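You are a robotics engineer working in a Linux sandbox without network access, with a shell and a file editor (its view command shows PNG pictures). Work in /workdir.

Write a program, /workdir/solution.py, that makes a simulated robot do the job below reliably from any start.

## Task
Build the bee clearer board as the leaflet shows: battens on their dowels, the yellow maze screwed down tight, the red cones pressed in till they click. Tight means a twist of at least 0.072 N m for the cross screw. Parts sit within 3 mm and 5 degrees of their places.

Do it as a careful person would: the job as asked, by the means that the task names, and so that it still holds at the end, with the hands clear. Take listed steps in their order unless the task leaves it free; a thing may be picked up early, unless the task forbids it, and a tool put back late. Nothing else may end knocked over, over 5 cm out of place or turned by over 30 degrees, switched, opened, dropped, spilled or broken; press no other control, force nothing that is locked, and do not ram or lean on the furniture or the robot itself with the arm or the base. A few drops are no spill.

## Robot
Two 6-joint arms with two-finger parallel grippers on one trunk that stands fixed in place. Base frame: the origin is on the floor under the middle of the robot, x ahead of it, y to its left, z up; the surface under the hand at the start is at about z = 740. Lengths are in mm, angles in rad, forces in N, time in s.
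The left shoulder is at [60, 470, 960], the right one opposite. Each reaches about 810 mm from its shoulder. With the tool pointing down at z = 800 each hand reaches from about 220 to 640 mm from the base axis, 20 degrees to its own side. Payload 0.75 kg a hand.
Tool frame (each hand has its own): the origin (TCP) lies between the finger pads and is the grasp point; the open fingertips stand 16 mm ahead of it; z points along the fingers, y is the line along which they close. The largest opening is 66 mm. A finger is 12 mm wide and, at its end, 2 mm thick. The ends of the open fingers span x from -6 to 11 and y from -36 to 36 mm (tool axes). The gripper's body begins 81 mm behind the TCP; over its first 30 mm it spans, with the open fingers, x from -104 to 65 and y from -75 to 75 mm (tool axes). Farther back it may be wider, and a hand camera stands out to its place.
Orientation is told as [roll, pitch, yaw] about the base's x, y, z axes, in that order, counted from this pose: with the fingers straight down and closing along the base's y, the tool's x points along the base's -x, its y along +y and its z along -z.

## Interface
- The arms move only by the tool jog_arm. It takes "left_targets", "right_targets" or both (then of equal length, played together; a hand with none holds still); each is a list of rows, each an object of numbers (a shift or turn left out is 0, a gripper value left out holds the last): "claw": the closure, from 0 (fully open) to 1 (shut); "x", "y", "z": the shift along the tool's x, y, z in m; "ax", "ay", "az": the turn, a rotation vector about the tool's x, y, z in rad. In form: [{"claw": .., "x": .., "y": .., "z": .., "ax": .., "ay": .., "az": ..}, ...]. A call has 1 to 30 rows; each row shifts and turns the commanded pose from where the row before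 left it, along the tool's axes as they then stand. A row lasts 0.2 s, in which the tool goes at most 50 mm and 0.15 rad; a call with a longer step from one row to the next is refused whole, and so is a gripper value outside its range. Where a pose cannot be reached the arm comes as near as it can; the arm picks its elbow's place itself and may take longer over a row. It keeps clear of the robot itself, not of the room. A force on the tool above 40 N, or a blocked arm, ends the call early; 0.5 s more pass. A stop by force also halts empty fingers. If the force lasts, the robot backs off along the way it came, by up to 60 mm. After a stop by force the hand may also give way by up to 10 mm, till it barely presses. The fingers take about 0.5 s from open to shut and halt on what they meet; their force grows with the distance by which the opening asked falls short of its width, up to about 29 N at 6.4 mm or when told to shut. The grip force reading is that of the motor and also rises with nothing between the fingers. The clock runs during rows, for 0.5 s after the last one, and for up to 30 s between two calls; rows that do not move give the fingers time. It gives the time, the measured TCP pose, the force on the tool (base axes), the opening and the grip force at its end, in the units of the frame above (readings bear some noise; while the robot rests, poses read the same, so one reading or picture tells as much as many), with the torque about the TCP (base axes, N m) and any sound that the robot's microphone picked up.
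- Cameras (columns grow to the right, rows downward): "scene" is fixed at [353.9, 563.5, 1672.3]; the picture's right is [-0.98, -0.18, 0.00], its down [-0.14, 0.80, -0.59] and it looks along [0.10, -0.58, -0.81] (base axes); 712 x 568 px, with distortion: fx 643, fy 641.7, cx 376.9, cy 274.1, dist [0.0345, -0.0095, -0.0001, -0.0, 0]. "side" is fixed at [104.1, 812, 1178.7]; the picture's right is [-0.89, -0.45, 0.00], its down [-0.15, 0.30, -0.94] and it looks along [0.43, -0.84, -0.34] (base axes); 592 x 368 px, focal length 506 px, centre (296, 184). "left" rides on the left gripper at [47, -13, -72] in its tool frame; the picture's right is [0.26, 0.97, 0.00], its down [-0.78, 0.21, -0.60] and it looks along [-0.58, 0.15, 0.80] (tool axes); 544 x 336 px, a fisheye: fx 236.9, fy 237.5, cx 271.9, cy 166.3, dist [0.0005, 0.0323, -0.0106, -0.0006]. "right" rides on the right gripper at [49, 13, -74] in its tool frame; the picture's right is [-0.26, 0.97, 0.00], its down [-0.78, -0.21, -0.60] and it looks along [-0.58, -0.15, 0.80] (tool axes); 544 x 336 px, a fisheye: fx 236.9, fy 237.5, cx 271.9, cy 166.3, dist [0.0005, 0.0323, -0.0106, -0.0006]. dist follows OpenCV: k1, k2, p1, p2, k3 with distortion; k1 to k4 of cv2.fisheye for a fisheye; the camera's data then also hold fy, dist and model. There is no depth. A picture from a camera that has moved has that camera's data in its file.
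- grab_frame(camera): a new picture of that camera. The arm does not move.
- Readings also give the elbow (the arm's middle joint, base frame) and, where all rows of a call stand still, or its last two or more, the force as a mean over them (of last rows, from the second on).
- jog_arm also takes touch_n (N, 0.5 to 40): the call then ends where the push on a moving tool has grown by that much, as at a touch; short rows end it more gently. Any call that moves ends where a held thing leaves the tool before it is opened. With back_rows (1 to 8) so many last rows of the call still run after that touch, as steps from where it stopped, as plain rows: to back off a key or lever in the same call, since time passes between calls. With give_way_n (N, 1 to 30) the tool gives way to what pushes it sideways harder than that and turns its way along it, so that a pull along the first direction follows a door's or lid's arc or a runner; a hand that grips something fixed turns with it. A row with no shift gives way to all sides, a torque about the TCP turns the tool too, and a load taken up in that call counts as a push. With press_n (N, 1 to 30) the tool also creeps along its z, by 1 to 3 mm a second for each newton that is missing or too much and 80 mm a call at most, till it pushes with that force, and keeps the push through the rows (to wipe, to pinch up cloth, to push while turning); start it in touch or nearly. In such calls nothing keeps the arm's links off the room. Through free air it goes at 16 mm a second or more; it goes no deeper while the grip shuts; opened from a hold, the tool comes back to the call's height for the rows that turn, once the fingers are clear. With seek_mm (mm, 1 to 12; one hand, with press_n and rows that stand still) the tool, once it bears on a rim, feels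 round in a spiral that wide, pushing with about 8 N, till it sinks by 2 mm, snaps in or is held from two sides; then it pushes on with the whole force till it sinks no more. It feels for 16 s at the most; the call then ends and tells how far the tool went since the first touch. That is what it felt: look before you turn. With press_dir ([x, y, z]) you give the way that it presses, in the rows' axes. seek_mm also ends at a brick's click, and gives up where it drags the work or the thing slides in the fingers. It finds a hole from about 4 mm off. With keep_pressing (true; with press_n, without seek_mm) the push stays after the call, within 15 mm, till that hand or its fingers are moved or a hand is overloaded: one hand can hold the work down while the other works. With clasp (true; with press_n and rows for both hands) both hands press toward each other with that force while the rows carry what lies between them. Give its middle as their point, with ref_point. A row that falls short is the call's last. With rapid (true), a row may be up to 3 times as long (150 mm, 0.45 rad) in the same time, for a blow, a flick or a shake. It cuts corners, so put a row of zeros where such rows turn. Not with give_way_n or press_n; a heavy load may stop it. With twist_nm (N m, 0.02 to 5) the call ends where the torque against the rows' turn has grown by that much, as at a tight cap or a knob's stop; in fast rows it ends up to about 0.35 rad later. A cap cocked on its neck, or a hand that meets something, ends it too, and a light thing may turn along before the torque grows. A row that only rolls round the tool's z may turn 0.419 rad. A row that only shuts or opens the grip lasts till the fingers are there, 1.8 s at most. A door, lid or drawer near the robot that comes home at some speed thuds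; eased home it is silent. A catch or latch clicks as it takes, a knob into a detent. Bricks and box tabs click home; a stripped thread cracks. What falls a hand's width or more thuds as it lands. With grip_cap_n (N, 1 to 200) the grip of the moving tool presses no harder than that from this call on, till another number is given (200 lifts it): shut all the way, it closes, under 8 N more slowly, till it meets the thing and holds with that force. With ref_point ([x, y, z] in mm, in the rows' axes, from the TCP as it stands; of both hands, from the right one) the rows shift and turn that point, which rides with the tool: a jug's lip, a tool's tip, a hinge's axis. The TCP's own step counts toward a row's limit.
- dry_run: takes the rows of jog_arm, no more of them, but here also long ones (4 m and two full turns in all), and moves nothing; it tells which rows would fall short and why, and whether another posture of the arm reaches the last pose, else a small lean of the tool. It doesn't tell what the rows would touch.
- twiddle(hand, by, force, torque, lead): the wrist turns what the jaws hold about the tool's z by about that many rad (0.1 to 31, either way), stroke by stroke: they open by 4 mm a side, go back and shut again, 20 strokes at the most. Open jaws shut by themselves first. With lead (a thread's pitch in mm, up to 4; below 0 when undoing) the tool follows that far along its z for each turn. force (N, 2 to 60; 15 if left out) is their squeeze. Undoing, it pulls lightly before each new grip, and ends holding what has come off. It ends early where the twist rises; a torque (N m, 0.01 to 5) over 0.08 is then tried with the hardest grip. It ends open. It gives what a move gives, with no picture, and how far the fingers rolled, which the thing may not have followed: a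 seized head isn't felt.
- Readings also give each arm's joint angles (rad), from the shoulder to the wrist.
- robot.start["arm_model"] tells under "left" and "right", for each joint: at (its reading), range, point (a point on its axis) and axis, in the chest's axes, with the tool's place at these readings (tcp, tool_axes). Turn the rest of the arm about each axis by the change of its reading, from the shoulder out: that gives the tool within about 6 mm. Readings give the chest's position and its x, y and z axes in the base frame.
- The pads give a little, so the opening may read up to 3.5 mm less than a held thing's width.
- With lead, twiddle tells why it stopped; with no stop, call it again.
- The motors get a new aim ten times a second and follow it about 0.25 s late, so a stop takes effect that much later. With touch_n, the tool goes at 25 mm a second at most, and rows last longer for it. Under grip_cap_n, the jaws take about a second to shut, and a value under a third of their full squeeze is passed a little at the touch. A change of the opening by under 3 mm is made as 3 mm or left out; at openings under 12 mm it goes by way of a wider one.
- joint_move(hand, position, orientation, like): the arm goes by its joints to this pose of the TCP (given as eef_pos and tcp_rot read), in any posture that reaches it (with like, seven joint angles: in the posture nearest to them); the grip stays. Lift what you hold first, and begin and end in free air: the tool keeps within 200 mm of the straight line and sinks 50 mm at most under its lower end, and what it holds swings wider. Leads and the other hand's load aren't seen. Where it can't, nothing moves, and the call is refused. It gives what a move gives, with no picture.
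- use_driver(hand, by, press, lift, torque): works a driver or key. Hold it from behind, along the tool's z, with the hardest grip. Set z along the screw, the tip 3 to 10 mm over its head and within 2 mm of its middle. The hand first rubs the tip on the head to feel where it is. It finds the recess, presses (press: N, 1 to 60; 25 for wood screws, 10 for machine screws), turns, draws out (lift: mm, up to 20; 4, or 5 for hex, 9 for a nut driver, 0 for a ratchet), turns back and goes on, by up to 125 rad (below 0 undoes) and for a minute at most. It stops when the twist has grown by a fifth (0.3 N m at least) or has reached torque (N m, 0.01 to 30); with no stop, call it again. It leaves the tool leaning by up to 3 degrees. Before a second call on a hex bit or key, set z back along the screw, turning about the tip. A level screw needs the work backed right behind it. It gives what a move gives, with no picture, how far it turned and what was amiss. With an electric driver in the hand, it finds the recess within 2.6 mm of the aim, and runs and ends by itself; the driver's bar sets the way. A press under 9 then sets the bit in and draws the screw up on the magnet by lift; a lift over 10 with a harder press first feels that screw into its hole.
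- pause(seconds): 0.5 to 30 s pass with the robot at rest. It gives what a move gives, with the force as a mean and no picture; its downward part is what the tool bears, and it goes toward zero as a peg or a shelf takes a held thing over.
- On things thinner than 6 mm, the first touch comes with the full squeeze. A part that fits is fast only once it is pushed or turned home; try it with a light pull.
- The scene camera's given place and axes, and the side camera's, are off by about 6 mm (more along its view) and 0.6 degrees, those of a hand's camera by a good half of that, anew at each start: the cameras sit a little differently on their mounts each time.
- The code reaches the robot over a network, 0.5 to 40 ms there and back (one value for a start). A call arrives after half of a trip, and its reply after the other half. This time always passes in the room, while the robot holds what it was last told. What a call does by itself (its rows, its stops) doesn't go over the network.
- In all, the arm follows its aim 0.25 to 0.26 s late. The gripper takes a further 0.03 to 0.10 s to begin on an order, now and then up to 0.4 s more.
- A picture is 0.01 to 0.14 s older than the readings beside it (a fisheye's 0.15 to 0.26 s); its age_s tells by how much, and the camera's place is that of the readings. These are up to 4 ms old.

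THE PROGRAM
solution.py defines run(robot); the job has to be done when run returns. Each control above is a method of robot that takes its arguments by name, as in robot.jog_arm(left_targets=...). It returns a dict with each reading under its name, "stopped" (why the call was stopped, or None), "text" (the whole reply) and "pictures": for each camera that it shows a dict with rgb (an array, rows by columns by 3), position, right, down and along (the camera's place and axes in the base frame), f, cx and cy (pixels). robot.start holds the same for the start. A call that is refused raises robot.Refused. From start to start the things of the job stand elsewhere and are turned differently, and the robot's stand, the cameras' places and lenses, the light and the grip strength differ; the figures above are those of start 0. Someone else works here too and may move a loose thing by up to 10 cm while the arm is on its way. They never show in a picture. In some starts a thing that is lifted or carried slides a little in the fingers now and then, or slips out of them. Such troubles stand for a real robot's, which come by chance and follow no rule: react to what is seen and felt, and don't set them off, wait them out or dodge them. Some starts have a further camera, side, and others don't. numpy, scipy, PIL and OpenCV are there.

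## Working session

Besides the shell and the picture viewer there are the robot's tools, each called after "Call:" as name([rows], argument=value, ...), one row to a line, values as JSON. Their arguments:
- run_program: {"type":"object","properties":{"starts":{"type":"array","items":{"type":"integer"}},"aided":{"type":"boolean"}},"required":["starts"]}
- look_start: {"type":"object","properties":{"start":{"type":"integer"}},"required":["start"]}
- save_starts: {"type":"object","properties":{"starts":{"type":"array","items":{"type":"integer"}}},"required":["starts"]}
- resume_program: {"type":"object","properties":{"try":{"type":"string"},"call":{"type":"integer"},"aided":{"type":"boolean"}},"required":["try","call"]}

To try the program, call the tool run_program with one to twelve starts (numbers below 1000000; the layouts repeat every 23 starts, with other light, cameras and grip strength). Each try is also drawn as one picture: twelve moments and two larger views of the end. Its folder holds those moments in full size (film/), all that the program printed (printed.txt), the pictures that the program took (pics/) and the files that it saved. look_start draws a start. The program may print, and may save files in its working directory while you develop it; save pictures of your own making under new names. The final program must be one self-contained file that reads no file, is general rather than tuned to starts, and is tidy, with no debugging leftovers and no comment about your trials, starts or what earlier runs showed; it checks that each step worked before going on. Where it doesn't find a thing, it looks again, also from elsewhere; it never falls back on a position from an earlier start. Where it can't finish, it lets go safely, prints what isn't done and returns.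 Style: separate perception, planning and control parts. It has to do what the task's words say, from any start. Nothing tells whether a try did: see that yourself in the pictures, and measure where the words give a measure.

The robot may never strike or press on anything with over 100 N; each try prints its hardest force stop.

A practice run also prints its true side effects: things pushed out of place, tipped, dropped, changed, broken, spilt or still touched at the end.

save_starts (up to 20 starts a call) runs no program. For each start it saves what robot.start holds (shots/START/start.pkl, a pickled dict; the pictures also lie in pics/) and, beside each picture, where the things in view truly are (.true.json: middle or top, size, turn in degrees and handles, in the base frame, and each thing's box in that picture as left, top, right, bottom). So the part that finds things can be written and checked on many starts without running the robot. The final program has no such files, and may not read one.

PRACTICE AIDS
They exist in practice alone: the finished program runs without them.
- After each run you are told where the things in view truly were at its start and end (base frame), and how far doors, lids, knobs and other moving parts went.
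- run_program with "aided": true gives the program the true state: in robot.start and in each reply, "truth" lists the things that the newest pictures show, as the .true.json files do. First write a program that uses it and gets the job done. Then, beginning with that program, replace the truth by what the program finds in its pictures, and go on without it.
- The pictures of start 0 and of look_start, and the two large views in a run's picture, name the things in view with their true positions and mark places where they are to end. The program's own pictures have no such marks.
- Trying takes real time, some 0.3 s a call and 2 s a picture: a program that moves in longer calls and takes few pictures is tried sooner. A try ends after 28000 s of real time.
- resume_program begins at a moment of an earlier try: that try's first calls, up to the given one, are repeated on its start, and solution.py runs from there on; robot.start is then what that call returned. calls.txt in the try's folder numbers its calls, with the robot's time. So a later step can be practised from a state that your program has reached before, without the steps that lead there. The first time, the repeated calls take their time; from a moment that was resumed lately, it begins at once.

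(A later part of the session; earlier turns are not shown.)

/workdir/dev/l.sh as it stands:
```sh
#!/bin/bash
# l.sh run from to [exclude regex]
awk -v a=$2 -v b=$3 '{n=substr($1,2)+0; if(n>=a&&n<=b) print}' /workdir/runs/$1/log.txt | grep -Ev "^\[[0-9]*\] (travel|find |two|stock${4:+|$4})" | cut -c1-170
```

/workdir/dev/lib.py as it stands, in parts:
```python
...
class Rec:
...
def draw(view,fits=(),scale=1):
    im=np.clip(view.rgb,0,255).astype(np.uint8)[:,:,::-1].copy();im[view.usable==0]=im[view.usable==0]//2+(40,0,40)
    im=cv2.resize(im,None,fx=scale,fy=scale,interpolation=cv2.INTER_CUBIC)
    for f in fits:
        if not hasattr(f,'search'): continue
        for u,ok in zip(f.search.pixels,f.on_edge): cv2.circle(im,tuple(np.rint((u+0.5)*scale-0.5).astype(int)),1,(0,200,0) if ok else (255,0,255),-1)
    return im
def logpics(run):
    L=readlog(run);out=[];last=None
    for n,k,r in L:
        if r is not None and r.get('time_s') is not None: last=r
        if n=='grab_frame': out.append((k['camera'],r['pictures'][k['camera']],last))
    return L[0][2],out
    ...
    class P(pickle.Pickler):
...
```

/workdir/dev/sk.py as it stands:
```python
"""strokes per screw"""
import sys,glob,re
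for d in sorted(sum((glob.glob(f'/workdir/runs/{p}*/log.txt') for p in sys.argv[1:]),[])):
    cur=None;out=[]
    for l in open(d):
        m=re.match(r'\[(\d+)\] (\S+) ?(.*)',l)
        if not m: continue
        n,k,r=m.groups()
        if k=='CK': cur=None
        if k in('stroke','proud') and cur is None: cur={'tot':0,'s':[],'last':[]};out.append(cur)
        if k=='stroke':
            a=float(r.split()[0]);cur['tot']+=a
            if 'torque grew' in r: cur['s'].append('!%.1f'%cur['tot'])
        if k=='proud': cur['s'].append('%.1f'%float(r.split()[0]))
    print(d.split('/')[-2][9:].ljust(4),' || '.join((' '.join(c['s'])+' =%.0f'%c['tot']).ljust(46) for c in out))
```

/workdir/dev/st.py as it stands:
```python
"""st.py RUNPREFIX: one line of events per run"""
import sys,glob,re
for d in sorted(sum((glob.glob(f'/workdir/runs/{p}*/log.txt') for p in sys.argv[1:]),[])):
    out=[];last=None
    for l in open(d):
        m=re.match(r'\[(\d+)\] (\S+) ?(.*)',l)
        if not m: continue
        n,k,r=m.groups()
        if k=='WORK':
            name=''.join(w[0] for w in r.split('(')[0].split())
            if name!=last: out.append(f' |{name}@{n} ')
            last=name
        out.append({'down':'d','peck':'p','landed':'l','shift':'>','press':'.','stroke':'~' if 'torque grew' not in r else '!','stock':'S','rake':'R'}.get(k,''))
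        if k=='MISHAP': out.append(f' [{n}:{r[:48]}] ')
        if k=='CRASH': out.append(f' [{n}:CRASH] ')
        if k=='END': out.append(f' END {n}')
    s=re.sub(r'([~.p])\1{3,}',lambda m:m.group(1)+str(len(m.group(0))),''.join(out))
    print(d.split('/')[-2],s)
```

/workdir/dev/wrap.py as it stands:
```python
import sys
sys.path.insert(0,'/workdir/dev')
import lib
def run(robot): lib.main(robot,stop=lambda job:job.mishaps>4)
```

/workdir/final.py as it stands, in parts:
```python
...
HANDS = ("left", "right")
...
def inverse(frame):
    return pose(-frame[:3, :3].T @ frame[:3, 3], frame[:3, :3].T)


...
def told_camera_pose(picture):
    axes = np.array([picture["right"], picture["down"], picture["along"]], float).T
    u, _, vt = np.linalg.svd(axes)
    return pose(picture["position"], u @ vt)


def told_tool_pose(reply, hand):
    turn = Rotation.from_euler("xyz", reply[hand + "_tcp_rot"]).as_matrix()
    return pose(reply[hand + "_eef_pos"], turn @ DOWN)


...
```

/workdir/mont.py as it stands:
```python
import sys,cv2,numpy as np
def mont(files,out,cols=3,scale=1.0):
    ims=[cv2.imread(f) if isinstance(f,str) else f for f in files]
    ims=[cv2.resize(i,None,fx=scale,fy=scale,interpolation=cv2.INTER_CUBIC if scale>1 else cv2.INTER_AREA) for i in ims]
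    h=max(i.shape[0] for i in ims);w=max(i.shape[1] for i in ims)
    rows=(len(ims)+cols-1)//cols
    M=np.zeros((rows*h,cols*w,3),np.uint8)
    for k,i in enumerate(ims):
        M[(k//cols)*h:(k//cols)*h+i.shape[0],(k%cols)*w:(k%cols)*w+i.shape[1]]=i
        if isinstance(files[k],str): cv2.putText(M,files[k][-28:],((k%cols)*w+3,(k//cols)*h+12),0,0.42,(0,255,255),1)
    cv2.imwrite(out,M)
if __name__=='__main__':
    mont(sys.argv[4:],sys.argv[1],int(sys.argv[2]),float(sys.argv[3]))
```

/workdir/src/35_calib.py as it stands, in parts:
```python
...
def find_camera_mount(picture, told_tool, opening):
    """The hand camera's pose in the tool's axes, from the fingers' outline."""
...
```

Call:
run_program(starts=[115,121])

```text
start 115: the program ran to its end; ended at 1370 s after 774 calls; force stops 0; side effects: none; picture: runs/065_start115/film.png
truly, at the start (base frame, mm): clearer board middle [553.0, -135.0, 753.0], turned -91.0 degrees; long batten middle [347.0, -143.0, 749.0], turned -86.0 degrees; short batten middle [579.0, 189.0, 749.0], turned -12.0 degrees; long batten middle [403.0, -122.0, 749.0], turned -91.0 degrees; short batten middle [654.0, 297.0, 749.0], turned -173.0 degrees; escape maze middle [557.0, -446.0, 745.0], turned -1.0 degrees; escape cone middle [334.0, 197.0, 752.0], turned 156.0 degrees; escape cone middle [451.0, 293.0, 752.0], turned 133.0 degrees; escape cone middle [408.0, -451.0, 752.0], turned -42.0 degrees; escape cone middle [350.0, -530.0, 752.0], turned -74.0 degrees; stubby screwdriver middle [524.0, -548.0, 756.0], turned 31.0 degrees
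truly, at the end (base frame, mm): clearer board middle [402.0, -112.0, 753.0], turned -90.0 degrees; long batten middle [497.0, -113.0, 758.0], turned -90.0 degrees; short batten middle [403.0, 138.0, 758.0], turned 0.0 degrees; long batten middle [307.0, -112.0, 758.0], turned -90.0 degrees; short batten middle [400.0, -363.0, 758.0], turned 0.0 degrees; escape maze middle [402.0, -112.0, 754.0], turned 90.0 degrees; escape cone middle [365.0, 58.0, 769.0], turned -162.0 degrees; escape cone middle [441.0, 57.0, 769.0], turned 58.0 degrees; escape cone middle [439.0, -283.0, 769.0], turned 80.0 degrees; escape cone middle [363.0, -282.0, 769.0], turned 71.0 degrees; cross screw middle [402.0, -182.0, 753.0], turned 40.0 degrees; cross screw middle [402.0, -42.0, 753.0], turned 29.0 degrees; wing nut middle [476.0, 635.0, 862.0], turned -30.0 degrees; scrap tray middle [545.0, 450.0, 751.0], turned -90.0 degrees; stubby screwdriver middle [524.0, -548.0, 756.0], turned 31.0 degrees; roof board middle [505.0, 685.0, 845.0], turned -30.0 degrees
The board is built.

start 121: the program ran to its end; ended at 1555 s after 913 calls; force stops 0; side effects: none; picture: runs/065_start121/film.png
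truly, at the start (base frame, mm): clearer board middle [543.0, -186.0, 753.0], turned -94.0 degrees; long batten middle [265.0, -266.0, 749.0], turned -90.0 degrees; short batten middle [551.0, 134.0, 749.0], turned 6.0 degrees; long batten middle [336.0, -134.0, 749.0], turned -87.0 degrees; short batten middle [478.0, 244.0, 749.0], turned 144.0 degrees; escape maze middle [449.0, -516.0, 745.0], turned 3.0 degrees; escape cone middle [301.0, 307.0, 752.0], turned 61.0 degrees; escape cone middle [317.0, 180.0, 752.0], turned -146.0 degrees; escape cone middle [325.0, -495.0, 752.0], turned -9.0 degrees; escape cone middle [286.0, -607.0, 752.0], turned -106.0 degrees; stubby screwdriver middle [471.0, -590.0, 756.0], turned -1.0 degrees
truly, at the end (base frame, mm): clearer board middle [381.0, -134.0, 753.0], turned -91.0 degrees; long batten middle [476.0, -136.0, 758.0], turned -91.0 degrees; short batten middle [377.0, -384.0, 758.0], turned 179.0 degrees; long batten middle [286.0, -132.0, 758.0], turned -91.0 degrees; short batten middle [386.0, 116.0, 758.0], turned 179.0 degrees; escape maze middle [381.0, -134.0, 754.0], turned 89.0 degrees; escape cone middle [422.0, 35.0, 769.0], turned -48.0 degrees; escape cone middle [346.0, 37.0, 769.0], turned -57.0 degrees; escape cone middle [340.0, -303.0, 769.0], turned -162.0 degrees; escape cone middle [416.0, -305.0, 769.0], turned -2.0 degrees; cross screw middle [380.0, -204.0, 753.0], turned -151.0 degrees; cross screw middle [382.0, -64.0, 753.0], turned 25.0 degrees; wing nut middle [426.0, 585.0, 862.0], turned -30.0 degrees; scrap tray middle [495.0, 400.0, 751.0], turned -90.0 degrees; roof board middle [455.0, 635.0, 845.0], turned -30.0 degrees; nest board middle [455.0, 635.0, 829.0], turned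 -30.0 degrees
Mishap: stopped in row 10 (right hand): the held thing left the tool; the commanded pose is now the measured one.
Mishap: stopped in row 4 (left hand): the held thing left the tool; the commanded pose is now the measured one.
The board is built.
```

```bash
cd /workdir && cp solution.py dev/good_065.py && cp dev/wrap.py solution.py
```

```text
(no output)
```

Call:
run_program(starts=[117,118,121,122,126,127,128,129,130,132])

```text
start 117: the program ran to its end; ended at 1364 s after 821 calls; force stops 0; side effects: none; picture: runs/066_start117/film.png
truly, at the start (base frame, mm): clearer board middle [643.0, -78.0, 753.0], turned -95.0 degrees; long batten middle [411.0, -155.0, 749.0], turned -90.0 degrees; short batten middle [592.0, 222.0, 749.0], turned 0.0 degrees; long batten middle [470.0, -93.0, 749.0], turned -93.0 degrees; short batten middle [584.0, 285.0, 749.0], turned 165.0 degrees; escape maze middle [581.0, -430.0, 745.0], turned -11.0 degrees; escape cone middle [625.0, 386.0, 752.0], turned -9.0 degrees; escape cone middle [406.0, 224.0, 752.0], turned -110.0 degrees; escape cone middle [447.0, -448.0, 752.0], turned 152.0 degrees; escape cone middle [419.0, -530.0, 752.0], turned 67.0 degrees; stubby screwdriver middle [553.0, -515.0, 756.0], turned -2.0 degrees
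truly, at the end (base frame, mm): clearer board middle [436.0, -2.0, 753.0], turned -89.0 degrees; long batten middle [531.0, 0.0, 758.0], turned -89.0 degrees; short batten middle [442.0, -252.0, 758.0], turned -179.0 degrees; long batten middle [341.0, -4.0, 758.0], turned -89.0 degrees; short batten middle [431.0, 248.0, 758.0], turned -179.0 degrees; escape maze middle [436.0, -3.0, 754.0], turned 92.0 degrees; escape cone middle [470.0, 169.0, 769.0], turned -107.0 degrees; escape cone middle [394.0, 167.0, 769.0], turned -2.0 degrees; escape cone middle [478.0, -171.0, 769.0], turned -33.0 degrees; escape cone middle [402.0, -173.0, 769.0], turned 39.0 degrees; cross screw middle [438.0, -72.0, 753.0], turned 30.0 degrees; cross screw middle [435.0, 68.0, 753.0], turned -130.0 degrees; stubby screwdriver middle [553.0, -515.0, 756.0], turned -2.0 degrees; wing nut middle [526.0, 685.0, 862.0], turned -30.0 degrees; scrap tray middle [595.0, 500.0, 751.0], turned -90.0 degrees; roof board middle [555.0, 735.0, 845.0], turned -30.0 degrees
The board is built.

start 118: the program ran to its end; ended at 1464 s after 844 calls; force stops 0; side effects: none; picture: runs/066_start118/film.png
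truly, at the start (base frame, mm): clearer board middle [576.0, -89.0, 753.0], turned -98.0 degrees; long batten middle [343.0, -114.0, 749.0], turned -94.0 degrees; short batten middle [613.0, 277.0, 749.0], turned 179.0 degrees; long batten middle [401.0, -125.0, 749.0], turned -89.0 degrees; short batten middle [548.0, 225.0, 749.0], turned 2.0 degrees; escape maze middle [520.0, -426.0, 745.0], turned -15.0 degrees; escape cone middle [398.0, 328.0, 752.0], turned -56.0 degrees; escape cone middle [398.0, 236.0, 752.0], turned 88.0 degrees; escape cone middle [357.0, -493.0, 752.0], turned -130.0 degrees; escape cone middle [764.0, -463.0, 752.0], turned -170.0 degrees; cross screw middle [667.0, -458.0, 754.0], turned -90.0 degrees; cross screw middle [667.0, -502.0, 754.0], turned -90.0 degrees
truly, at the end (base frame, mm): clearer board middle [398.0, -100.0, 753.0], turned -90.0 degrees; long batten middle [493.0, -101.0, 758.0], turned -90.0 degrees; short batten middle [397.0, -351.0, 758.0], turned 0.0 degrees; long batten middle [303.0, -100.0, 758.0], turned -90.0 degrees; short batten middle [398.0, 149.0, 758.0], turned 0.0 degrees; escape maze middle [398.0, -100.0, 754.0], turned 90.0 degrees; escape cone middle [360.0, 70.0, 769.0], turned -19.0 degrees; escape cone middle [436.0, 69.0, 769.0], turned 20.0 degrees; escape cone middle [435.0, -271.0, 769.0], turned 36.0 degrees; escape cone middle [359.0, -270.0, 769.0], turned -76.0 degrees; cross screw middle [398.0, -170.0, 753.0], turned 167.0 degrees; cross screw middle [398.0, -30.0, 753.0], turned -130.0 degrees; wing nut middle [476.0, 635.0, 862.0], turned -30.0 degrees; scrap tray middle [545.0, 450.0, 751.0], turned -90.0 degrees; roof board middle [505.0, 685.0, 845.0], turned -30.0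 degrees; stubby screwdriver middle [586.0, -550.0, 756.0], turned 32.0 degrees
The board is built.

start 121: the program ran to its end; ended at 1325 s after 768 calls; force stops 0; side effects: none; picture: runs/066_start121/film.png
truly, at the start (base frame, mm): clearer board middle [543.0, -186.0, 753.0], turned -94.0 degrees; long batten middle [265.0, -266.0, 749.0], turned -90.0 degrees; short batten middle [551.0, 134.0, 749.0], turned 6.0 degrees; long batten middle [336.0, -134.0, 749.0], turned -87.0 degrees; short batten middle [478.0, 244.0, 749.0], turned 144.0 degrees; escape maze middle [449.0, -516.0, 745.0], turned 3.0 degrees; escape cone middle [301.0, 307.0, 752.0], turned 61.0 degrees; escape cone middle [317.0, 180.0, 752.0], turned -146.0 degrees; escape cone middle [325.0, -495.0, 752.0], turned -9.0 degrees; escape cone middle [286.0, -607.0, 752.0], turned -106.0 degrees; stubby screwdriver middle [471.0, -590.0, 756.0], turned -1.0 degrees
truly, at the end (base frame, mm): clearer board middle [384.0, -124.0, 753.0], turned -90.0 degrees; long batten middle [480.0, -125.0, 758.0], turned -90.0 degrees; short batten middle [382.0, -375.0, 758.0], turned 180.0 degrees; long batten middle [290.0, -123.0, 758.0], turned -91.0 degrees; short batten middle [387.0, 126.0, 758.0], turned 180.0 degrees; escape maze middle [384.0, -125.0, 754.0], turned 89.0 degrees; escape cone middle [424.0, 45.0, 769.0], turned -49.0 degrees; escape cone middle [348.0, 46.0, 769.0], turned 133.0 degrees; escape cone middle [345.0, -294.0, 769.0], turned -102.0 degrees; escape cone middle [421.0, -295.0, 769.0], turned -67.0 degrees; cross screw middle [384.0, -194.0, 753.0], turned 37.0 degrees; cross screw middle [385.0, -54.0, 753.0], turned -68.0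 degrees; wing nut middle [426.0, 585.0, 862.0], turned -30.0 degrees; scrap tray middle [495.0, 400.0, 751.0], turned -90.0 degrees; roof board middle [455.0, 635.0, 845.0], turned -30.0 degrees; nest board middle [455.0, 635.0, 829.0], turned -30.0 degrees
The board is built.

start 122: the program ran to its end; ended at 425 s after 215 calls; force stops 5, the hardest at 50 N; side effects: none; picture: runs/066_start122/film.png
truly, at the start (base frame, mm): clearer board middle [606.0, -136.0, 753.0], turned -93.0 degrees; long batten middle [330.0, -155.0, 749.0], turned -89.0 degrees; short batten middle [557.0, 170.0, 749.0], turned 0.0 degrees; long batten middle [411.0, -126.0, 749.0], turned -98.0 degrees; short batten middle [593.0, 234.0, 749.0], turned 11.0 degrees; escape maze middle [488.0, -468.0, 745.0], turned -17.0 degrees; escape cone middle [525.0, 324.0, 752.0], turned -15.0 degrees; escape cone middle [387.0, 300.0, 752.0], turned -170.0 degrees; escape cone middle [363.0, -470.0, 752.0], turned 119.0 degrees; escape cone middle [379.0, -594.0, 752.0], turned 52.0 degrees; stubby screwdriver middle [547.0, -559.0, 756.0], turned 6.0 degrees
truly, at the end (base frame, mm): clearer board middle [606.0, -136.0, 753.0], turned -93.0 degrees; long batten middle [330.0, -155.0, 749.0], turned -89.0 degrees; short batten middle [557.0, 170.0, 749.0], turned 0.0 degrees; long batten middle [411.0, -126.0, 749.0], turned -98.0 degrees; short batten middle [593.0, 234.0, 749.0], turned 11.0 degrees; escape maze middle [488.0, -468.0, 745.0], turned -17.0 degrees; escape cone middle [525.0, 324.0, 752.0], turned -15.0 degrees; escape cone middle [387.0, 300.0, 752.0], turned -170.0 degrees; escape cone middle [363.0, -470.0, 752.0], turned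 119.0 degrees; escape cone middle [379.0, -594.0, 752.0], turned 52.0 degrees; stubby screwdriver middle [547.0, -559.0, 756.0], turned 6.0 degrees; scrap tray middle [545.0, 450.0, 751.0], turned -90.0 degrees
Mishap: stopped in row 4 (right hand): the force on the tool passed its limit at 50 N (the readings are from after the stop); the commanded pose is now the measured one.
Mishap: stopped in row 3 (right hand): the force on the tool passed its limit at 48 N (the readings are from after the stop); the commanded pose is now the measured one.
Mishap: stopped in row 4 (right hand): the force on the tool passed its limit at 42 N (the readings are from after the stop); the commanded pose is now the measured one.
Mishap: stopped in row 4 (right hand): the force on the tool passed its limit at 41 N (the readings are from after the stop); the commanded pose is now the measured one.
Mishap: stopped in row 4 (right hand): the force on the tool passed its limit at 46 N (the readings are from after the stop); the commanded pose is now the measured one.
stopped

start 126: the program ran to its end; ended at 1277 s after 763 calls; force stops 0; side effects: none; picture: runs/066_start126/film.png
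truly, at the start (base frame, mm): clearer board middle [566.0, -145.0, 753.0], turned -92.0 degrees; long batten middle [358.0, -225.0, 749.0], turned 90.0 degrees; short batten middle [645.0, 249.0, 749.0], turned 178.0 degrees; long batten middle [405.0, -137.0, 749.0], turned -92.0 degrees; short batten middle [682.0, 161.0, 749.0], turned 9.0 degrees; escape maze middle [547.0, -484.0, 745.0], turned -3.0 degrees; escape cone middle [439.0, 253.0, 752.0], turned 139.0 degrees; escape cone middle [353.0, 365.0, 752.0], turned -152.0 degrees; escape cone middle [417.0, -445.0, 752.0], turned 14.0 degrees; escape cone middle [404.0, -532.0, 752.0], turned -48.0 degrees; stubby screwdriver middle [510.0, -570.0, 756.0], turned 3.0 degrees; leaflet middle [822.0, -202.0, 873.0], turned -93.0 degrees
truly, at the end (base frame, mm): clearer board middle [390.0, -134.0, 753.0], turned -90.0 degrees; long batten middle [485.0, -134.0, 758.0], turned 90.0 degrees; short batten middle [391.0, 116.0, 758.0], turned 180.0 degrees; long batten middle [295.0, -133.0, 758.0], turned -90.0 degrees; short batten middle [389.0, -384.0, 758.0], turned 180.0 degrees; escape maze middle [390.0, -134.0, 754.0], turned 90.0 degrees; escape cone middle [429.0, 36.0, 769.0], turned 159.0 degrees; escape cone middle [353.0, 36.0, 769.0], turned -16.0 degrees; escape cone middle [427.0, -304.0, 769.0], turned 61.0 degrees; escape cone middle [351.0, -304.0, 769.0], turned -179.0 degrees; cross screw middle [390.0, -204.0, 753.0], turned 10.0 degrees; cross screw middle [390.0, -64.0, 753.0], turned -8.0 degrees; wing nut middle [476.0, 635.0, 862.0], turned -30.0 degrees; scrap tray middle [545.0, 450.0, 751.0], turned -90.0 degrees; stubby screwdriver middle [510.0, -570.0, 756.0], turned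 3.0 degrees; roof board middle [505.0, 685.0, 845.0], turned -30.0 degrees
The board is built.

start 127: the program ran to its end; ended at 486 s after 233 calls; force stops 0; side effects: none; picture: runs/066_start127/film.png
truly, at the start (base frame, mm): clearer board middle [548.0, -142.0, 753.0], turned -93.0 degrees; long batten middle [345.0, -77.0, 749.0], turned -87.0 degrees; short batten middle [609.0, 326.0, 749.0], turned 6.0 degrees; long batten middle [400.0, -135.0, 749.0], turned -90.0 degrees; short batten middle [507.0, 151.0, 749.0], turned -179.0 degrees; escape maze middle [540.0, -455.0, 745.0], turned 0.0 degrees; escape cone middle [471.0, 258.0, 752.0], turned 78.0 degrees; escape cone middle [358.0, 387.0, 752.0], turned 170.0 degrees; escape cone middle [457.0, -557.0, 752.0], turned -79.0 degrees; escape cone middle [352.0, -490.0, 752.0], turned -88.0 degrees; stubby screwdriver middle [631.0, -558.0, 756.0], turned 11.0 degrees
truly, at the end (base frame, mm): clearer board middle [549.0, -141.0, 753.0], turned -93.0 degrees; long batten middle [496.0, -102.0, 758.0], turned -93.0 degrees; short batten middle [609.0, 326.0, 749.0], turned 6.0 degrees; long batten middle [454.0, -136.0, 758.0], turned -93.0 degrees; short batten middle [506.0, 196.0, 749.0], turned -180.0 degrees; escape maze middle [540.0, -455.0, 745.0], turned 0.0 degrees; escape cone middle [471.0, 258.0, 752.0], turned 78.0 degrees; escape cone middle [358.0, 387.0, 752.0], turned 170.0 degrees; escape cone middle [457.0, -557.0, 752.0], turned -79.0 degrees; escape cone middle [352.0, -490.0, 752.0], turned -88.0 degrees; wing nut middle [476.0, 635.0, 862.0], turned -30.0 degrees; scrap tray middle [545.0, 450.0, 751.0], turned -90.0 degrees; roof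 board middle [505.0, 685.0, 845.0], turned -30.0 degrees; nest board middle [505.0, 685.0, 829.0], turned -30.0 degrees; nest board middle [505.0, 685.0, 814.0], turned -30.0 degrees; moldy nest board middle [505.0, 685.0, 799.0], turned -30.0 degrees
Mishap: the board is out of reach.
Mishap: the board is out of reach.
Mishap: the board is out of reach.
Mishap: the board is out of reach.
Mishap: the board is out of reach.
stopped

start 128: the program ran to its end; ended at 1642 s after 1013 calls; force stops 2, the hardest at 44 N; side effects: none; picture: runs/066_start128/film.png
truly, at the start (base frame, mm): clearer board middle [575.0, -118.0, 753.0], turned -89.0 degrees; long batten middle [365.0, -18.0, 749.0], turned -90.0 degrees; short batten middle [553.0, 179.0, 749.0], turned -1.0 degrees; long batten middle [413.0, -89.0, 749.0], turned 89.0 degrees; short batten middle [526.0, 233.0, 749.0], turned 1.0 degrees; escape maze middle [557.0, -454.0, 745.0], turned -8.0 degrees; escape cone middle [684.0, 280.0, 752.0], turned -101.0 degrees; escape cone middle [431.0, 322.0, 752.0], turned 148.0 degrees; escape cone middle [367.0, -512.0, 752.0], turned -47.0 degrees; escape cone middle [400.0, -386.0, 752.0], turned -18.0 degrees; cross screw middle [667.0, -458.0, 754.0], turned -90.0 degrees; cross screw middle [667.0, -502.0, 754.0], turned -90.0 degrees; stubby screwdriver middle [495.0, -550.0, 756.0], turned 31.0 degrees
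truly, at the end (base frame, mm): clearer board middle [404.0, -107.0, 753.0], turned -89.0 degrees; long batten middle [499.0, -106.0, 758.0], turned -89.0 degrees; short batten middle [406.0, -357.0, 758.0], turned -179.0 degrees; long batten middle [309.0, -108.0, 758.0], turned 91.0 degrees; short batten middle [401.0, 143.0, 758.0], turned 0.0 degrees; escape maze middle [404.0, -107.0, 754.0], turned 91.0 degrees; escape cone middle [364.0, 63.0, 769.0], turned -67.0 degrees; escape cone middle [440.0, 63.0, 769.0], turned -118.0 degrees; escape cone middle [367.0, -277.0, 769.0], turned 82.0 degrees; escape cone middle [443.0, -276.0, 769.0], turned 79.0 degrees; cross screw middle [404.0, -177.0, 753.0], turned -130.0 degrees; cross screw middle [403.0, -37.0, 753.0], turned -90.0 degrees; stubby screwdriver middle [495.0, -550.0, 756.0], turned 31.0 degrees; scrap tray middle [545.0, 450.0, 751.0], turned -90.0 degrees
Mishap: the cone does not go onto its seat.
The board is built.

start 129: the program ran to its end; ended at 1300 s after 742 calls; force stops 0; side effects: none; picture: runs/066_start129/film.png
truly, at the start (base frame, mm): clearer board middle [547.0, -130.0, 753.0], turned -89.0 degrees; long batten middle [297.0, -135.0, 749.0], turned -90.0 degrees; short batten middle [531.0, 207.0, 749.0], turned 2.0 degrees; long batten middle [359.0, -81.0, 749.0], turned -94.0 degrees; short batten middle [529.0, 335.0, 749.0], turned 165.0 degrees; escape maze middle [512.0, -453.0, 745.0], turned 1.0 degrees; escape cone middle [369.0, 309.0, 752.0], turned 135.0 degrees; escape cone middle [277.0, 189.0, 752.0], turned -138.0 degrees; escape cone middle [541.0, -565.0, 752.0], turned -79.0 degrees; escape cone middle [358.0, -461.0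, 752.0], turned -67.0 degrees; cross screw middle [617.0, -458.0, 754.0], turned -90.0 degrees; stubby screwdriver middle [443.0, -532.0, 756.0], turned -16.0 degrees; leaflet middle [778.0, -269.0, 873.0], turned -91.0 degrees
truly, at the end (base frame, mm): clearer board middle [388.0, -121.0, 753.0], turned -89.0 degrees; long batten middle [483.0, -119.0, 758.0], turned -89.0 degrees; short batten middle [383.0, 129.0, 758.0], turned 1.0 degrees; long batten middle [293.0, -123.0, 758.0], turned -89.0 degrees; short batten middle [392.0, -371.0, 758.0], turned 1.0 degrees; escape maze middle [387.0, -121.0, 754.0], turned 91.0 degrees; escape cone middle [422.0, 50.0, 769.0], turned -95.0 degrees; escape cone middle [346.0, 48.0, 769.0], turned -62.0 degrees; escape cone middle [353.0, -291.0, 769.0], turned -22.0 degrees; escape cone middle [429.0, -290.0, 769.0], turned -134.0 degrees; cross screw middle [389.0, -191.0, 753.0], turned -47.0 degrees; cross screw middle [386.0, -51.0, 753.0], turned -14.0 degrees; stubby screwdriver middle [443.0, -532.0, 756.0], turned -16.0 degrees; wing nut middle [426.0, 635.0, 862.0], turned -30.0 degrees; scrap tray middle [495.0, 450.0, 751.0], turned -90.0 degrees; roof board middle [455.0, 685.0, 845.0], turned -30.0 degrees
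The board is built.

start 130: the program ran to its end; ended at 1526 s after 905 calls; force stops 0; side effects: none; picture: runs/066_start130/film.png
truly, at the start (base frame, mm): clearer board middle [634.0, -95.0, 753.0], turned -91.0 degrees; long batten middle [391.0, -50.0, 749.0], turned -94.0 degrees; short batten middle [645.0, 314.0, 749.0], turned 8.0 degrees; long batten middle [450.0, -85.0, 749.0], turned -90.0 degrees; short batten middle [625.0, 198.0, 749.0], turned 2.0 degrees; escape maze middle [507.0, -415.0, 745.0], turned -11.0 degrees; escape cone middle [422.0, 303.0, 752.0], turned 156.0 degrees; escape cone middle [398.0, 383.0, 752.0], turned -74.0 degrees; escape cone middle [378.0, -457.0, 752.0], turned 44.0 degrees; escape cone middle [488.0, -542.0, 752.0], turned -114.0 degrees; stubby screwdriver middle [584.0, -509.0, 756.0], turned 14.0 degrees
truly, at the end (base frame, mm): clearer board middle [439.0, -25.0, 753.0], turned -91.0 degrees; long batten middle [534.0, -26.0, 758.0], turned -91.0 degrees; short batten middle [435.0, -275.0, 758.0], turned 179.0 degrees; long batten middle [344.0, -23.0, 758.0], turned -91.0 degrees; short batten middle [442.0, 225.0, 758.0], turned -1.0 degrees; escape maze middle [439.0, -25.0, 754.0], turned 89.0 degrees; escape cone middle [479.0, 145.0, 769.0], turned -44.0 degrees; escape cone middle [403.0, 146.0, 769.0], turned 120.0 degrees; escape cone middle [475.0, -195.0, 769.0], turned 40.0 degrees; escape cone middle [399.0, -194.0, 769.0], turned 152.0 degrees; cross screw middle [438.0, -95.0, 753.0], turned 23.0 degrees; cross screw middle [440.0, 45.0, 753.0], turned -65.0 degrees; stubby screwdriver middle [584.0, -509.0, 756.0], turned 14.0 degrees; scrap tray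 middle [595.0, 500.0, 751.0], turned -90.0 degrees
Mishap: the long batten is not seen where it was.
The board is built.

start 132: the program ran to its end; ended at 1508 s after 851 calls; force stops 0; side effects: none; picture: runs/066_start132/film.png
truly, at the start (base frame, mm): clearer board middle [610.0, -84.0, 753.0], turned -93.0 degrees; long batten middle [404.0, -16.0, 749.0], turned -88.0 degrees; short batten middle [563.0, 226.0, 749.0], turned -4.0 degrees; long batten middle [450.0, -85.0, 749.0], turned -90.0 degrees; short batten middle [627.0, 282.0, 749.0], turned -3.0 degrees; escape maze middle [543.0, -413.0, 745.0], turned 5.0 degrees; escape cone middle [491.0, 373.0, 752.0], turned 104.0 degrees; escape cone middle [609.0, 355.0, 752.0], turned 16.0 degrees; escape cone middle [404.0, -397.0, 752.0], turned -156.0 degrees; escape cone middle [406.0, -476.0, 752.0], turned -155.0 degrees
truly, at the end (base frame, mm): clearer board middle [439.0, -16.0, 753.0], turned -90.0 degrees; long batten middle [534.0, -16.0, 758.0], turned -90.0 degrees; short batten middle [440.0, 234.0, 758.0], turned 180.0 degrees; long batten middle [344.0, -15.0, 758.0], turned -90.0 degrees; short batten middle [438.0, -266.0, 758.0], turned 180.0 degrees; escape maze middle [439.0, -16.0, 754.0], turned 90.0 degrees; escape cone middle [478.0, 154.0, 769.0], turned -100.0 degrees; escape cone middle [402.0, 154.0, 769.0], turned -163.0 degrees; escape cone middle [477.0, -186.0, 769.0], turned -80.0 degrees; escape cone middle [401.0, -186.0, 769.0], turned 103.0 degrees; cross screw middle [439.0, -86.0, 753.0], turned 15.0 degrees; cross screw middle [440.0, 54.0, 753.0], turned -51.0 degrees; stubby screwdriver middle [524.0, -507.0, 756.0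], turned -17.0 degrees; scrap tray middle [595.0, 500.0, 751.0], turned -90.0 degrees; wing nut middle [526.0, 685.0, 862.0], turned -30.0 degrees; roof board middle [555.0, 735.0, 845.0], turned -30.0 degrees
The board is built.
```

```bash
cd /workdir; python dev/st.py 066 | cut -c1-330; python dev/sk.py 066; dev/l.sh 066_start122 0 95 | cut -c1-150
```

```text
066_start117 S |nlb@46 pd>>> |flb@146 pdpd |lsb@192 l |rsb@215 >l |m@254 pd |rs@279 pdd |ls@306 p4dd~8!~16!~7 |c1@631 pd.. |c2@655 >>pd.. |c3@708 > |c4@723 pd.. |c3@749 >>pdpd... END 821
066_start118 S |nlb@45 pd> |flb@112 pdpdpd |lsb@171 l |rsb@192 >l |m@227 pdpdpd |rs@271 ppdd |ls@310 pdd~8!~11!!!~!~11 |c2@624 >pd.. |c3@665 >> |c4@698 pdpdpdpdpd.. |c1@747 >pd.. |c3@788 >>pd... END 844
066_start121 S |nlb@46 pd>> |flb@129 pd |lsb@165 l |rsb@187 >l |m@224 pd |rs@249 pdd |ls@268 pdd~5!~~!~15!~7 |c1@550 >>pd.. |c3@599 >pd.. |c2@635 >>pdpd... |c4@702 >>pd.. END 768
066_start122 S |nlb@46  [53:stopped in row 4 (right hand): the force on the ] S [94:stopped in row 3 (right hand): the force on the ] S [133:stopped in row 4 (right hand): the force on the ] S [172:stopped in row 4 (right hand): the force on the ] S [211:stopped in row 4 (right hand): the force on the ]  END 215
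066_start126 S |nlb@45 pd> |flb@118 pdpd |lsb@165 l |rsb@189 >l |m@225 pd |rs@250 ppdd |ls@279 pdd~8!~13!~!~7 |c4@561 >pdpd.. |c2@611 >pdpd.. |c3@663 >>pd... |c1@721 >pd.. END 763
066_start127 S |nlb@45 pd>> [115:the board is out of reach] S [147:the board is out of reach] S [175:the board is out of reach] S [203:the board is out of reach] S [231:the board is out of reach]  END 233
066_start128 S |nlb@45 pd>> |flb@127 pdpdpdpd |lsb@195 l |rsb@216 >l |m@253 pd |rs@275 pdd |ls@301 pppdd~8!~15!~7 |c3@592 >> |c4@618 pd.4 |c3@640 > |c2@657 >>pd.. |c3@706 pd... |c1@728 >>pd.7pd.7pd.6pd.7pd.6pd.7pdpd.7pdpd.7pd.7pd [948:the cone does not go onto its seat] Spd... END 1013
066_start129 S |nlb@46 pd> |flb@112 pd |lsb@149 l |rsb@170 >l |m@204 pd |rs@230 pdd |ls@250 pdd~8!~12!~~~!~7 |c3@537 > |c4@550 pd.. |c1@576 >>pd.. |c2@629 >>pd.. |c3@682 >>pd. END 742
066_start130 S |nlb@45 pd>> |flb@135  [138:the long batten is not seen where it was] Spd |lsb@205 l |rsb@226 >l |m@261 pd |rs@290 ppdd |ls@321 p10dd~6!~!~15!~7 |c1@684 > |c2@701 >pdpd.. |c1@751 >pd.. |c3@789 > |c4@806 pdpd.. |c3@839 >>pd... END 905
066_start132 S |nlb@45 pd>> |flb@131 pd |lsb@162 l |rsb@183 >l |m@226 pd |rs@250 pdd |ls@275 p4dd~9!~16!~7 |c2@607 > |c3@625 > |c4@643 >pd.. |c2@674 >>>pdpd.. |c3@763 >>pd... |c1@820 pd... END 851
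117  5.6 3.3 1.6 !38.3 0.8 0.5 0.3 0.7 =47          || 5.1 4.0 2.4 !38.5 0.5 0.3 0.5 0.3 =47         
118  5.5 3.4 0.9 !38.9 0.4 0.4 0.4 0.3 =47          || 5.1 3.1 !23.3 !26.9 2.3 !30.0 !37.0 0.4 0.1 -0.4 -0.3 -0.2 -0.3 =55
121  6.2 4.1 !26.4 2.0 !38.6 0.5 0.1 0.3 0.1 =47    || 4.3 2.7 0.9 !38.2 0.8 0.6 0.9 1.0 =46         
122  
126  5.5 3.5 1.5 !38.3 0.3 0.4 0.4 0.1 =47          || 5.3 3.1 1.9 !34.5 !37.9 -0.1 -0.0 -0.1 -0.2 =46
127  
128  4.5 2.6 0.5 !38.5 0.4 0.4 0.4 0.3 =47          || 5.5 3.4 2.1 !39.3 -0.0 -0.1 -0.1 -0.1 =48     
129  4.9 2.7 2.0 !38.6 0.5 0.6 0.5 0.5 =47          || 5.4 3.2 !26.2 2.1 0.2 !40.1 0.6 0.5 0.4 0.5 =48
130  4.9 3.5 1.1 !33.9 !38.1 -0.1 -0.3 -0.3 -0.3 =46 || 4.9 2.9 0.8 !38.3 0.4 0.4 0.1 0.1 =47         
132  5.8 4.2 1.5 1.1 !39.1 0.7 0.8 0.5 0.6 =47      || 4.9 3.0 1.0 0.6 !40.1 0.6 0.6 0.3 0.4 =48     
[0] CK t=0 cpu=1 wall=0
[3] mount (51.0 -13.3 -77.1) 0.98 (51.1 -13.3 -77.2) 0.99
[6] mount (48.5 21.2 -62.5) 0.87 (48.5 21.2 -62.4) 0.86
[10] board #2 1.00 122 w0.99 (-29.5 -11.1 9.8 -25.6 -1.2 -68.9)
[12] board #3 0.99 175 w0.98 (3.4 -0.1 -1.5 8.0 -7.9 -1.2)
[14] board #4 1.00 192 w0.99 (1.7 0.4 0.9 -0.8 -2.5 2.0)
[16] board #5 0.97 179 w0.97 (0.4 2.0 -1.6 2.8 2.5 3.5)
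[18] board #6 0.99 129 w0.98 (0.5 -0.5 1.1 -4.7 -0.9 2.6)
[20] board #7 1.00 130 w0.97 (-0.2 -0.7 1.5 -3.9 -3.3 0.4)
[22] board #8 0.95 61 w0.92 (-3.1 -0.6 -0.7 -0.7 0.5 -0.9)
[24] board #9 1.00 38 w0.97 (-0.5 -0.1 -0.2 0.3 0.0 -1.0)
[26] board #10 0.96 60 w0.84 (-0.2 0.5 -0.9 1.3 0.3 -0.6)
[29] board #11 0.99 145 w0.98 (11.6 5.0 -1.5 22.8 -35.6 -15.3)
[31] board #12 0.94 206 w0.83 (3.1 0.7 0.2 7.9 -8.8 -2.1)
[33] board #13 0.98 246 w0.95 (1.3 1.2 -0.2 0.3 -2.8 0.8)
[35] board #14 0.98 182 w0.94 (0.9 -3.9 0.4 2.4 6.3 -1.1)
[37] board #15 0.98 198 w0.96 (-2.3 4.1 0.4 -0.1 -2.3 0.8)
[39] board #16 0.93 160 w0.85 (-1.7 -3.1 -2.2 -2.6 -1.6 -1.6)
[41] board #17 1.00 17 w0.00 (1.7 -0.6 1.2 0.1 -2.6 -0.5)
[41] board #18 1.00 17 w0.00 (2.2 -0.2 0.1 0.1 -0.2 2.1)
[43] board #19 0.99 65 w0.97 (3.6 -2.6 -1.5 -2.7 1.3 1.4)
[45] board #20 1.00 75 w0.99 (-1.2 2.2 0.6 1.2 0.2 1.3)
[46] CK t=65 cpu=25 wall=148
[46] WORK near long batten (406.8 -125.7 739.2)
[46] fit left right 1.49 19.81 0.19
[49] long batten #22 1.00 141 w0.95 (-0.9 0.6 0.2 -1.0 -1.2 -2.4)
[50] long batten #23 1.00 118 w0.97 (1.2 2.4 -1.9 -2.8 -3.7 -2.5)
[53] MISHAP stopped in row 4 (right hand): the force on the tool passed its limit at 50 N (the readings are from after the stop); the commanded pose i
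[57] CK t=103 cpu=27 wall=188
[61] board #24 1.00 116 w0.99 (-1.2 -0.3 -0.2 0.2 0.5 -0.6)
[63] board #25 0.94 164 w0.89 (-2.0 0.1 -2.1 0.5 5.8 0.5)
[65] board #26 0.99 132 w0.94 (0.4 0.2 0.5 0.2 -2.4 0.9)
[67] board #27 0.97 80 w0.93 (-0.5 0.5 -0.2 1.0 -0.6 -0.6)
[69] board #28 1.00 55 w0.98 (0.1 0.0 -0.0 0.4 -0.5 -0.8)
[71] board #29 1.00 69 w0.97 (1.2 0.4 0.1 0.3 -1.1 0.4)
[74] board #30 0.95 161 w0.88 (-0.5 -0.5 -0.5 -1.7 -0.0 1.7)
[76] board #31 0.96 208 w0.88 (-0.9 0.5 -0.3 0.8 1.8 -2.6)
[78] board #32 0.94 155 w0.92 (-0.2 0.3 -0.5 -1.3 -1.8 -0.9)
[80] board #33 0.58 6 w0.00 (0.6 -0.2 0.5 0.3 -0.8 -0.5)
[80] board #34 0.55 5 w0.00 (1.0 -0.1 0.0 0.0 -0.1 -1.3)
[82] board #35 0.88 48 w0.55 (2.1 -1.0 -0.6 -0.9 0.6 0.8)
[82] board #36 0.88 48 w0.55 (2.1 -1.0 -0.6 -0.9 0.6 0.8)
[84] board #37 1.00 83 w0.99 (1.7 0.2 0.4 0.2 -0.6 1.1)
[85] CK t=148 cpu=46 wall=270
[85] WORK near long batten (407.7 -125.4 739.1)
[85] fit left right 1.35 19.89 0.11
[88] long batten #39 1.00 145 w0.97 (-2.3 -0.6 1.1 -1.0 1.1 -4.2)
[89] long batten #40 1.00 117 w0.97 (1.7 2.8 -2.5 -3.1 -4.1 -1.8)
[94] MISHAP stopped in row 3 (right hand): the force on the tool passed its limit at 48 N (the readings are from after the stop); the commanded pose i
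```

```bash
cd /workdir && sed -n 1,54p src/35_calib*; grep -h "mount" runs/06[1346]*/log.txt | awk '{print $3,$4,$5,$6,"|",$7,$8,$9,$10}' | sort -k4 -n | head -8; cat > dev/mt.py <<'E'
from lib import *
run=sys.argv[1];st,P=logpics(run);ims=[]
for cam,p,r in P[:5]:
    if cam not in HANDS: continue
    m,f=find_camera_mount(p,told_tool_pose(r,cam),r[cam+'_gripper_width']);print(cam,m[:3,3],f.support,f.found,(inverse(told_tool_pose(r,cam))@told_camera_pose(p))[:3,3])
    ims.append(draw(f.search.view,[f],2))
mont(ims[-2:],'/workdir/v/a.png',2,0.8)
E
python dev/mt.py 066_start122
```

```text
# ======================================================================================
# Perception: where the hands truly are
# ======================================================================================

def find_camera_mount(picture, told_tool, opening):
    """The hand camera's pose in the tool's axes, from the fingers' outline."""
    told = inverse(told_tool) @ told_camera_pose(picture)
    view = View(picture, told)
    view.rgb = 255 * (view.rgb / 255) ** 0.8
    lever = carried(view.eye, np.zeros(3))
    prior = lever @ spread(3.5, 4.5, 0.005, 0.005) @ lever.T
    fit = best_fit(view, Fingers(opening), [pose()] * 6, prior)
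    return inverse(fit.frame) @ told, fit


class ArmModel:
    """The true tool pose from the joint readings, with the errors that calibration finds."""

    MIDDLE = np.array([0, 0.5, 1.3, 0, 1.2, 0])
    STRAIGHT = np.arctan2(Kinematics.UPPER[0], Kinematics.UPPER[2])     # the outstretched elbow
    # Joint offsets, joint gains, base shift and tilt, link lengths, flange shift and turn.
    DEVIATIONS = np.array([0.025, 0.025, 0.025, 0.045, 0.045, 0.03] + [0.008] * 6 + [4, 4, 5, 0.008, 0.008]
                          + [1.5, 1.5] + [0.7, 0.7, 1.0, 0.003, 0.003, 0.003])

    def __init__(self, kinematics):
        self.kinematics, self.mount = kinematics, None
        self.errors = np.zeros(len(self.DEVIATIONS))

    def _base_and_flange(self):
        e, shoulder = self.errors, self.kinematics.shoulder
        return (pose(shoulder + e[12:15], rot([e[15], e[16], 0])) @ pose(-shoulder),
                pose(e[19:22], rot(e[22:25])))

    def tool(self, q):
        e, (base, flange) = self.errors, self._base_and_flange()
        tool, points, _ = self.kinematics.chain(q + e[:6] + e[6:12] * (q - self.MIDDLE))
        tool[:3, 3] += e[17:19] @ unit(np.diff(points[1:4], axis=0))
        return base @ tool @ flange

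    def postures(self, tools):
        """Roughly the readings for tool poses, and how far each stretches the arm."""
        base, flange = self._base_and_flange()
        q, span = self.kinematics.postures(inverse(base) @ tools @ inverse(flange))
        return q - self.errors[:6], span - self.errors[17:19].sum()

    def sensitivity(self, q):
        """How the tool's twist depends on the errors."""
        tool, points, _ = self.kinematics.chain(q + self.errors[:6])
        jacobian = self.kinematics.jacobian(q + self.errors[:6])
        lengths = np.vstack([unit(np.diff(points[1:4], axis=0)).T, np.zeros((3, 2))])
        return np.hstack([jacobian, jacobian * (q - self.MIDDLE),
                          carried(self.kinematics.shoulder, tool[:3, 3])[:, :5], lengths,
                          np.kron(np.eye(2), tool[:3, :3])])

0.26 7.60 stopped in | row 2 (right hand):
0.34 7.90 stopped in | row 3 (right hand):
0.71 7.80 stopped in | row 3 (right hand):
0.73 7.80 stopped in | row 3 (left hand):
0.81 7.80 stopped in | row 3 (right hand):
0.84 7.60 stopped in | row 3 (right hand):
0.85 7.30 stopped in | row 3 (left hand):
0.87 7.40 stopped in | row 3 (right hand):
left [ 50.97 -13.26 -77.09] 0.9833588566148239 132.91544391277512 [ 48.66 -12.74 -73.85]
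left [ 51.08 -13.28 -77.19] 0.9865528207016221 133.14611469185013 [ 48.42 -12.6  -73.96]
right [ 48.51  21.17 -62.45] 0.8723181212922809 132.80051365767008 [ 49.11  12.33 -73.59]
right [ 48.53  21.25 -62.4 ] 0.8642221419825171 131.58026407673196 [ 49.1   13.05 -73.97]
```

View /workdir/v/a.png

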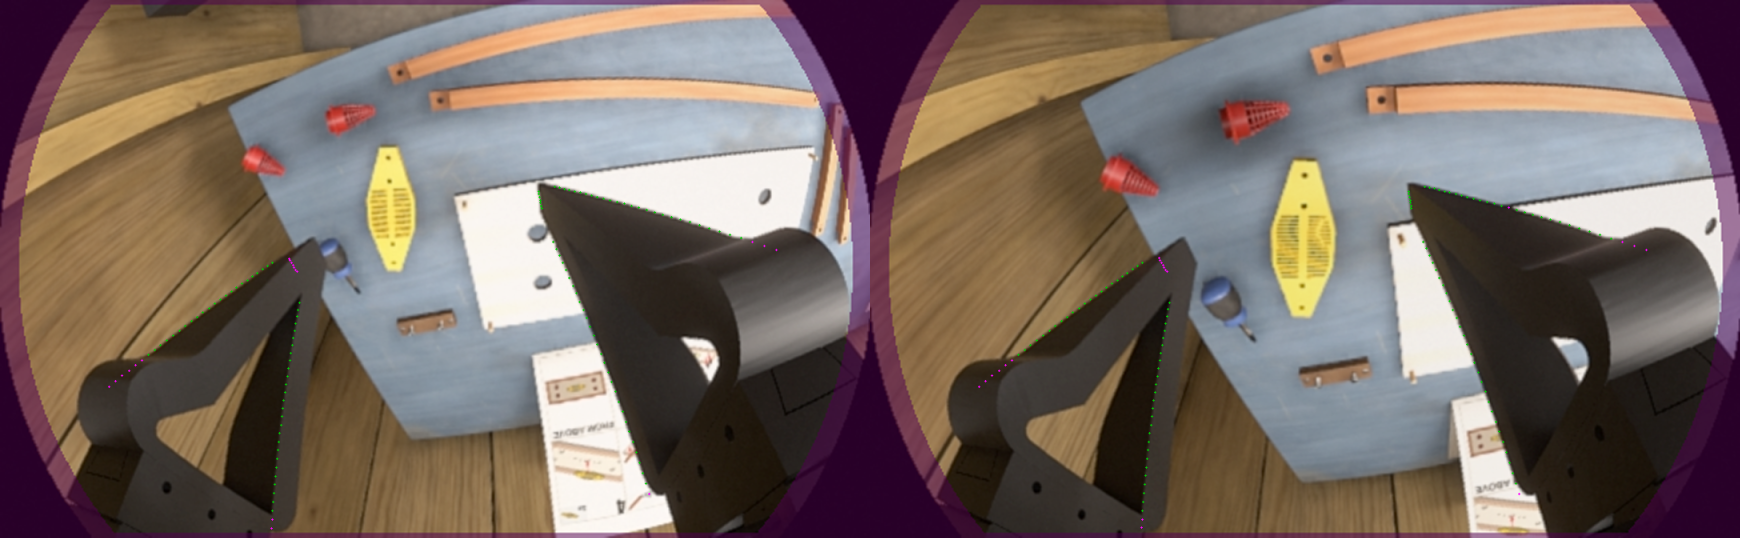

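```bash
cd /workdir && grep -H "\] mount" runs/05[45]*/log.txt runs/06[1346]*/log.txt | sed 's/[()]//g; s/runs.//; s/.log.txt:/ /' | awk '{d=sqrt(($4-$8)^2+($5-$9)^2+($6-$10)^2); y=($5>0?12.9:-12.9); printf "%s %s sup %s %s diff %.1f dev %.1f %.1f %.1f\n",$1,$2,$7,$11,d,$8-48.5,$9-y,$10+73.7}' > /tmp/m.txt; wc -l < /tmp/m.txt; sort -k4 -n /tmp/m.txt | head -12; echo; sort -k7 -n -r /tmp/m.txt | head -8; awk '{for(i=9;i<=11;i++){s[i]+=$i;q[i]+=$i^2}}END{for(i=9;i<=11;i++)print s[i]/NR,sqrt(q[i]/NR)}' /tmp/m.txt
```

```text
96
063_start88 [6] sup 0.86 0.83 diff 0.1 dev 0.8 4.4 3.5
066_start122 [6] sup 0.87 0.86 diff 0.1 dev 0.0 8.3 11.3
063_start76 [6] sup 0.88 0.82 diff 0.1 dev -1.6 -0.1 3.2
063_start70 [6] sup 0.90 0.93 diff 0.1 dev -3.4 -2.2 1.1
063_start81 [6] sup 0.91 0.84 diff 0.2 dev 0.0 0.9 -1.1
063_start85 [6] sup 0.92 0.81 diff 0.1 dev -1.9 -3.3 -1.7
064_start97 [6] sup 0.92 0.87 diff 0.1 dev 0.6 1.9 -2.3
054_start65 [6] sup 0.93 0.85 diff 0.0 dev 4.1 -2.4 -5.8
055_start48 [6] sup 0.93 0.87 diff 0.1 dev -2.4 0.5 -0.2
055_start55 [6] sup 0.93 0.95 diff 0.2 dev 2.3 1.6 -6.3
055_start62 [6] sup 0.93 0.88 diff 0.1 dev 0.1 1.1 -2.2
063_start71 [6] sup 0.93 0.92 diff 0.0 dev -3.8 1.9 1.6

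064_start113 [6] sup 0.95 0.85 diff 16.7 dev -2.5 8.8 7.7
066_start130 [6] sup 0.94 0.87 diff 15.6 dev -1.9 4.8 6.5
066_start128 [6] sup 0.99 0.85 diff 15.5 dev -4.7 4.0 11.6
061_start84 [6] sup 0.95 0.74 diff 7.7 dev 3.4 -0.5 -9.4
061_start87 [6] sup 0.96 0.74 diff 3.1 dev 0.9 -1.5 -1.4
055_start55 [3] sup 1.00 0.97 diff 0.5 dev -3.0 -0.8 -1.2
066_start121 [3] sup 0.98 0.95 diff 0.3 dev 2.0 2.0 -2.7
066_start118 [6] sup 0.98 0.88 diff 0.3 dev -1.6 -0.7 6.6
0.242708 2.7136
0.439583 2.29796
-0.783333 3.67769
```

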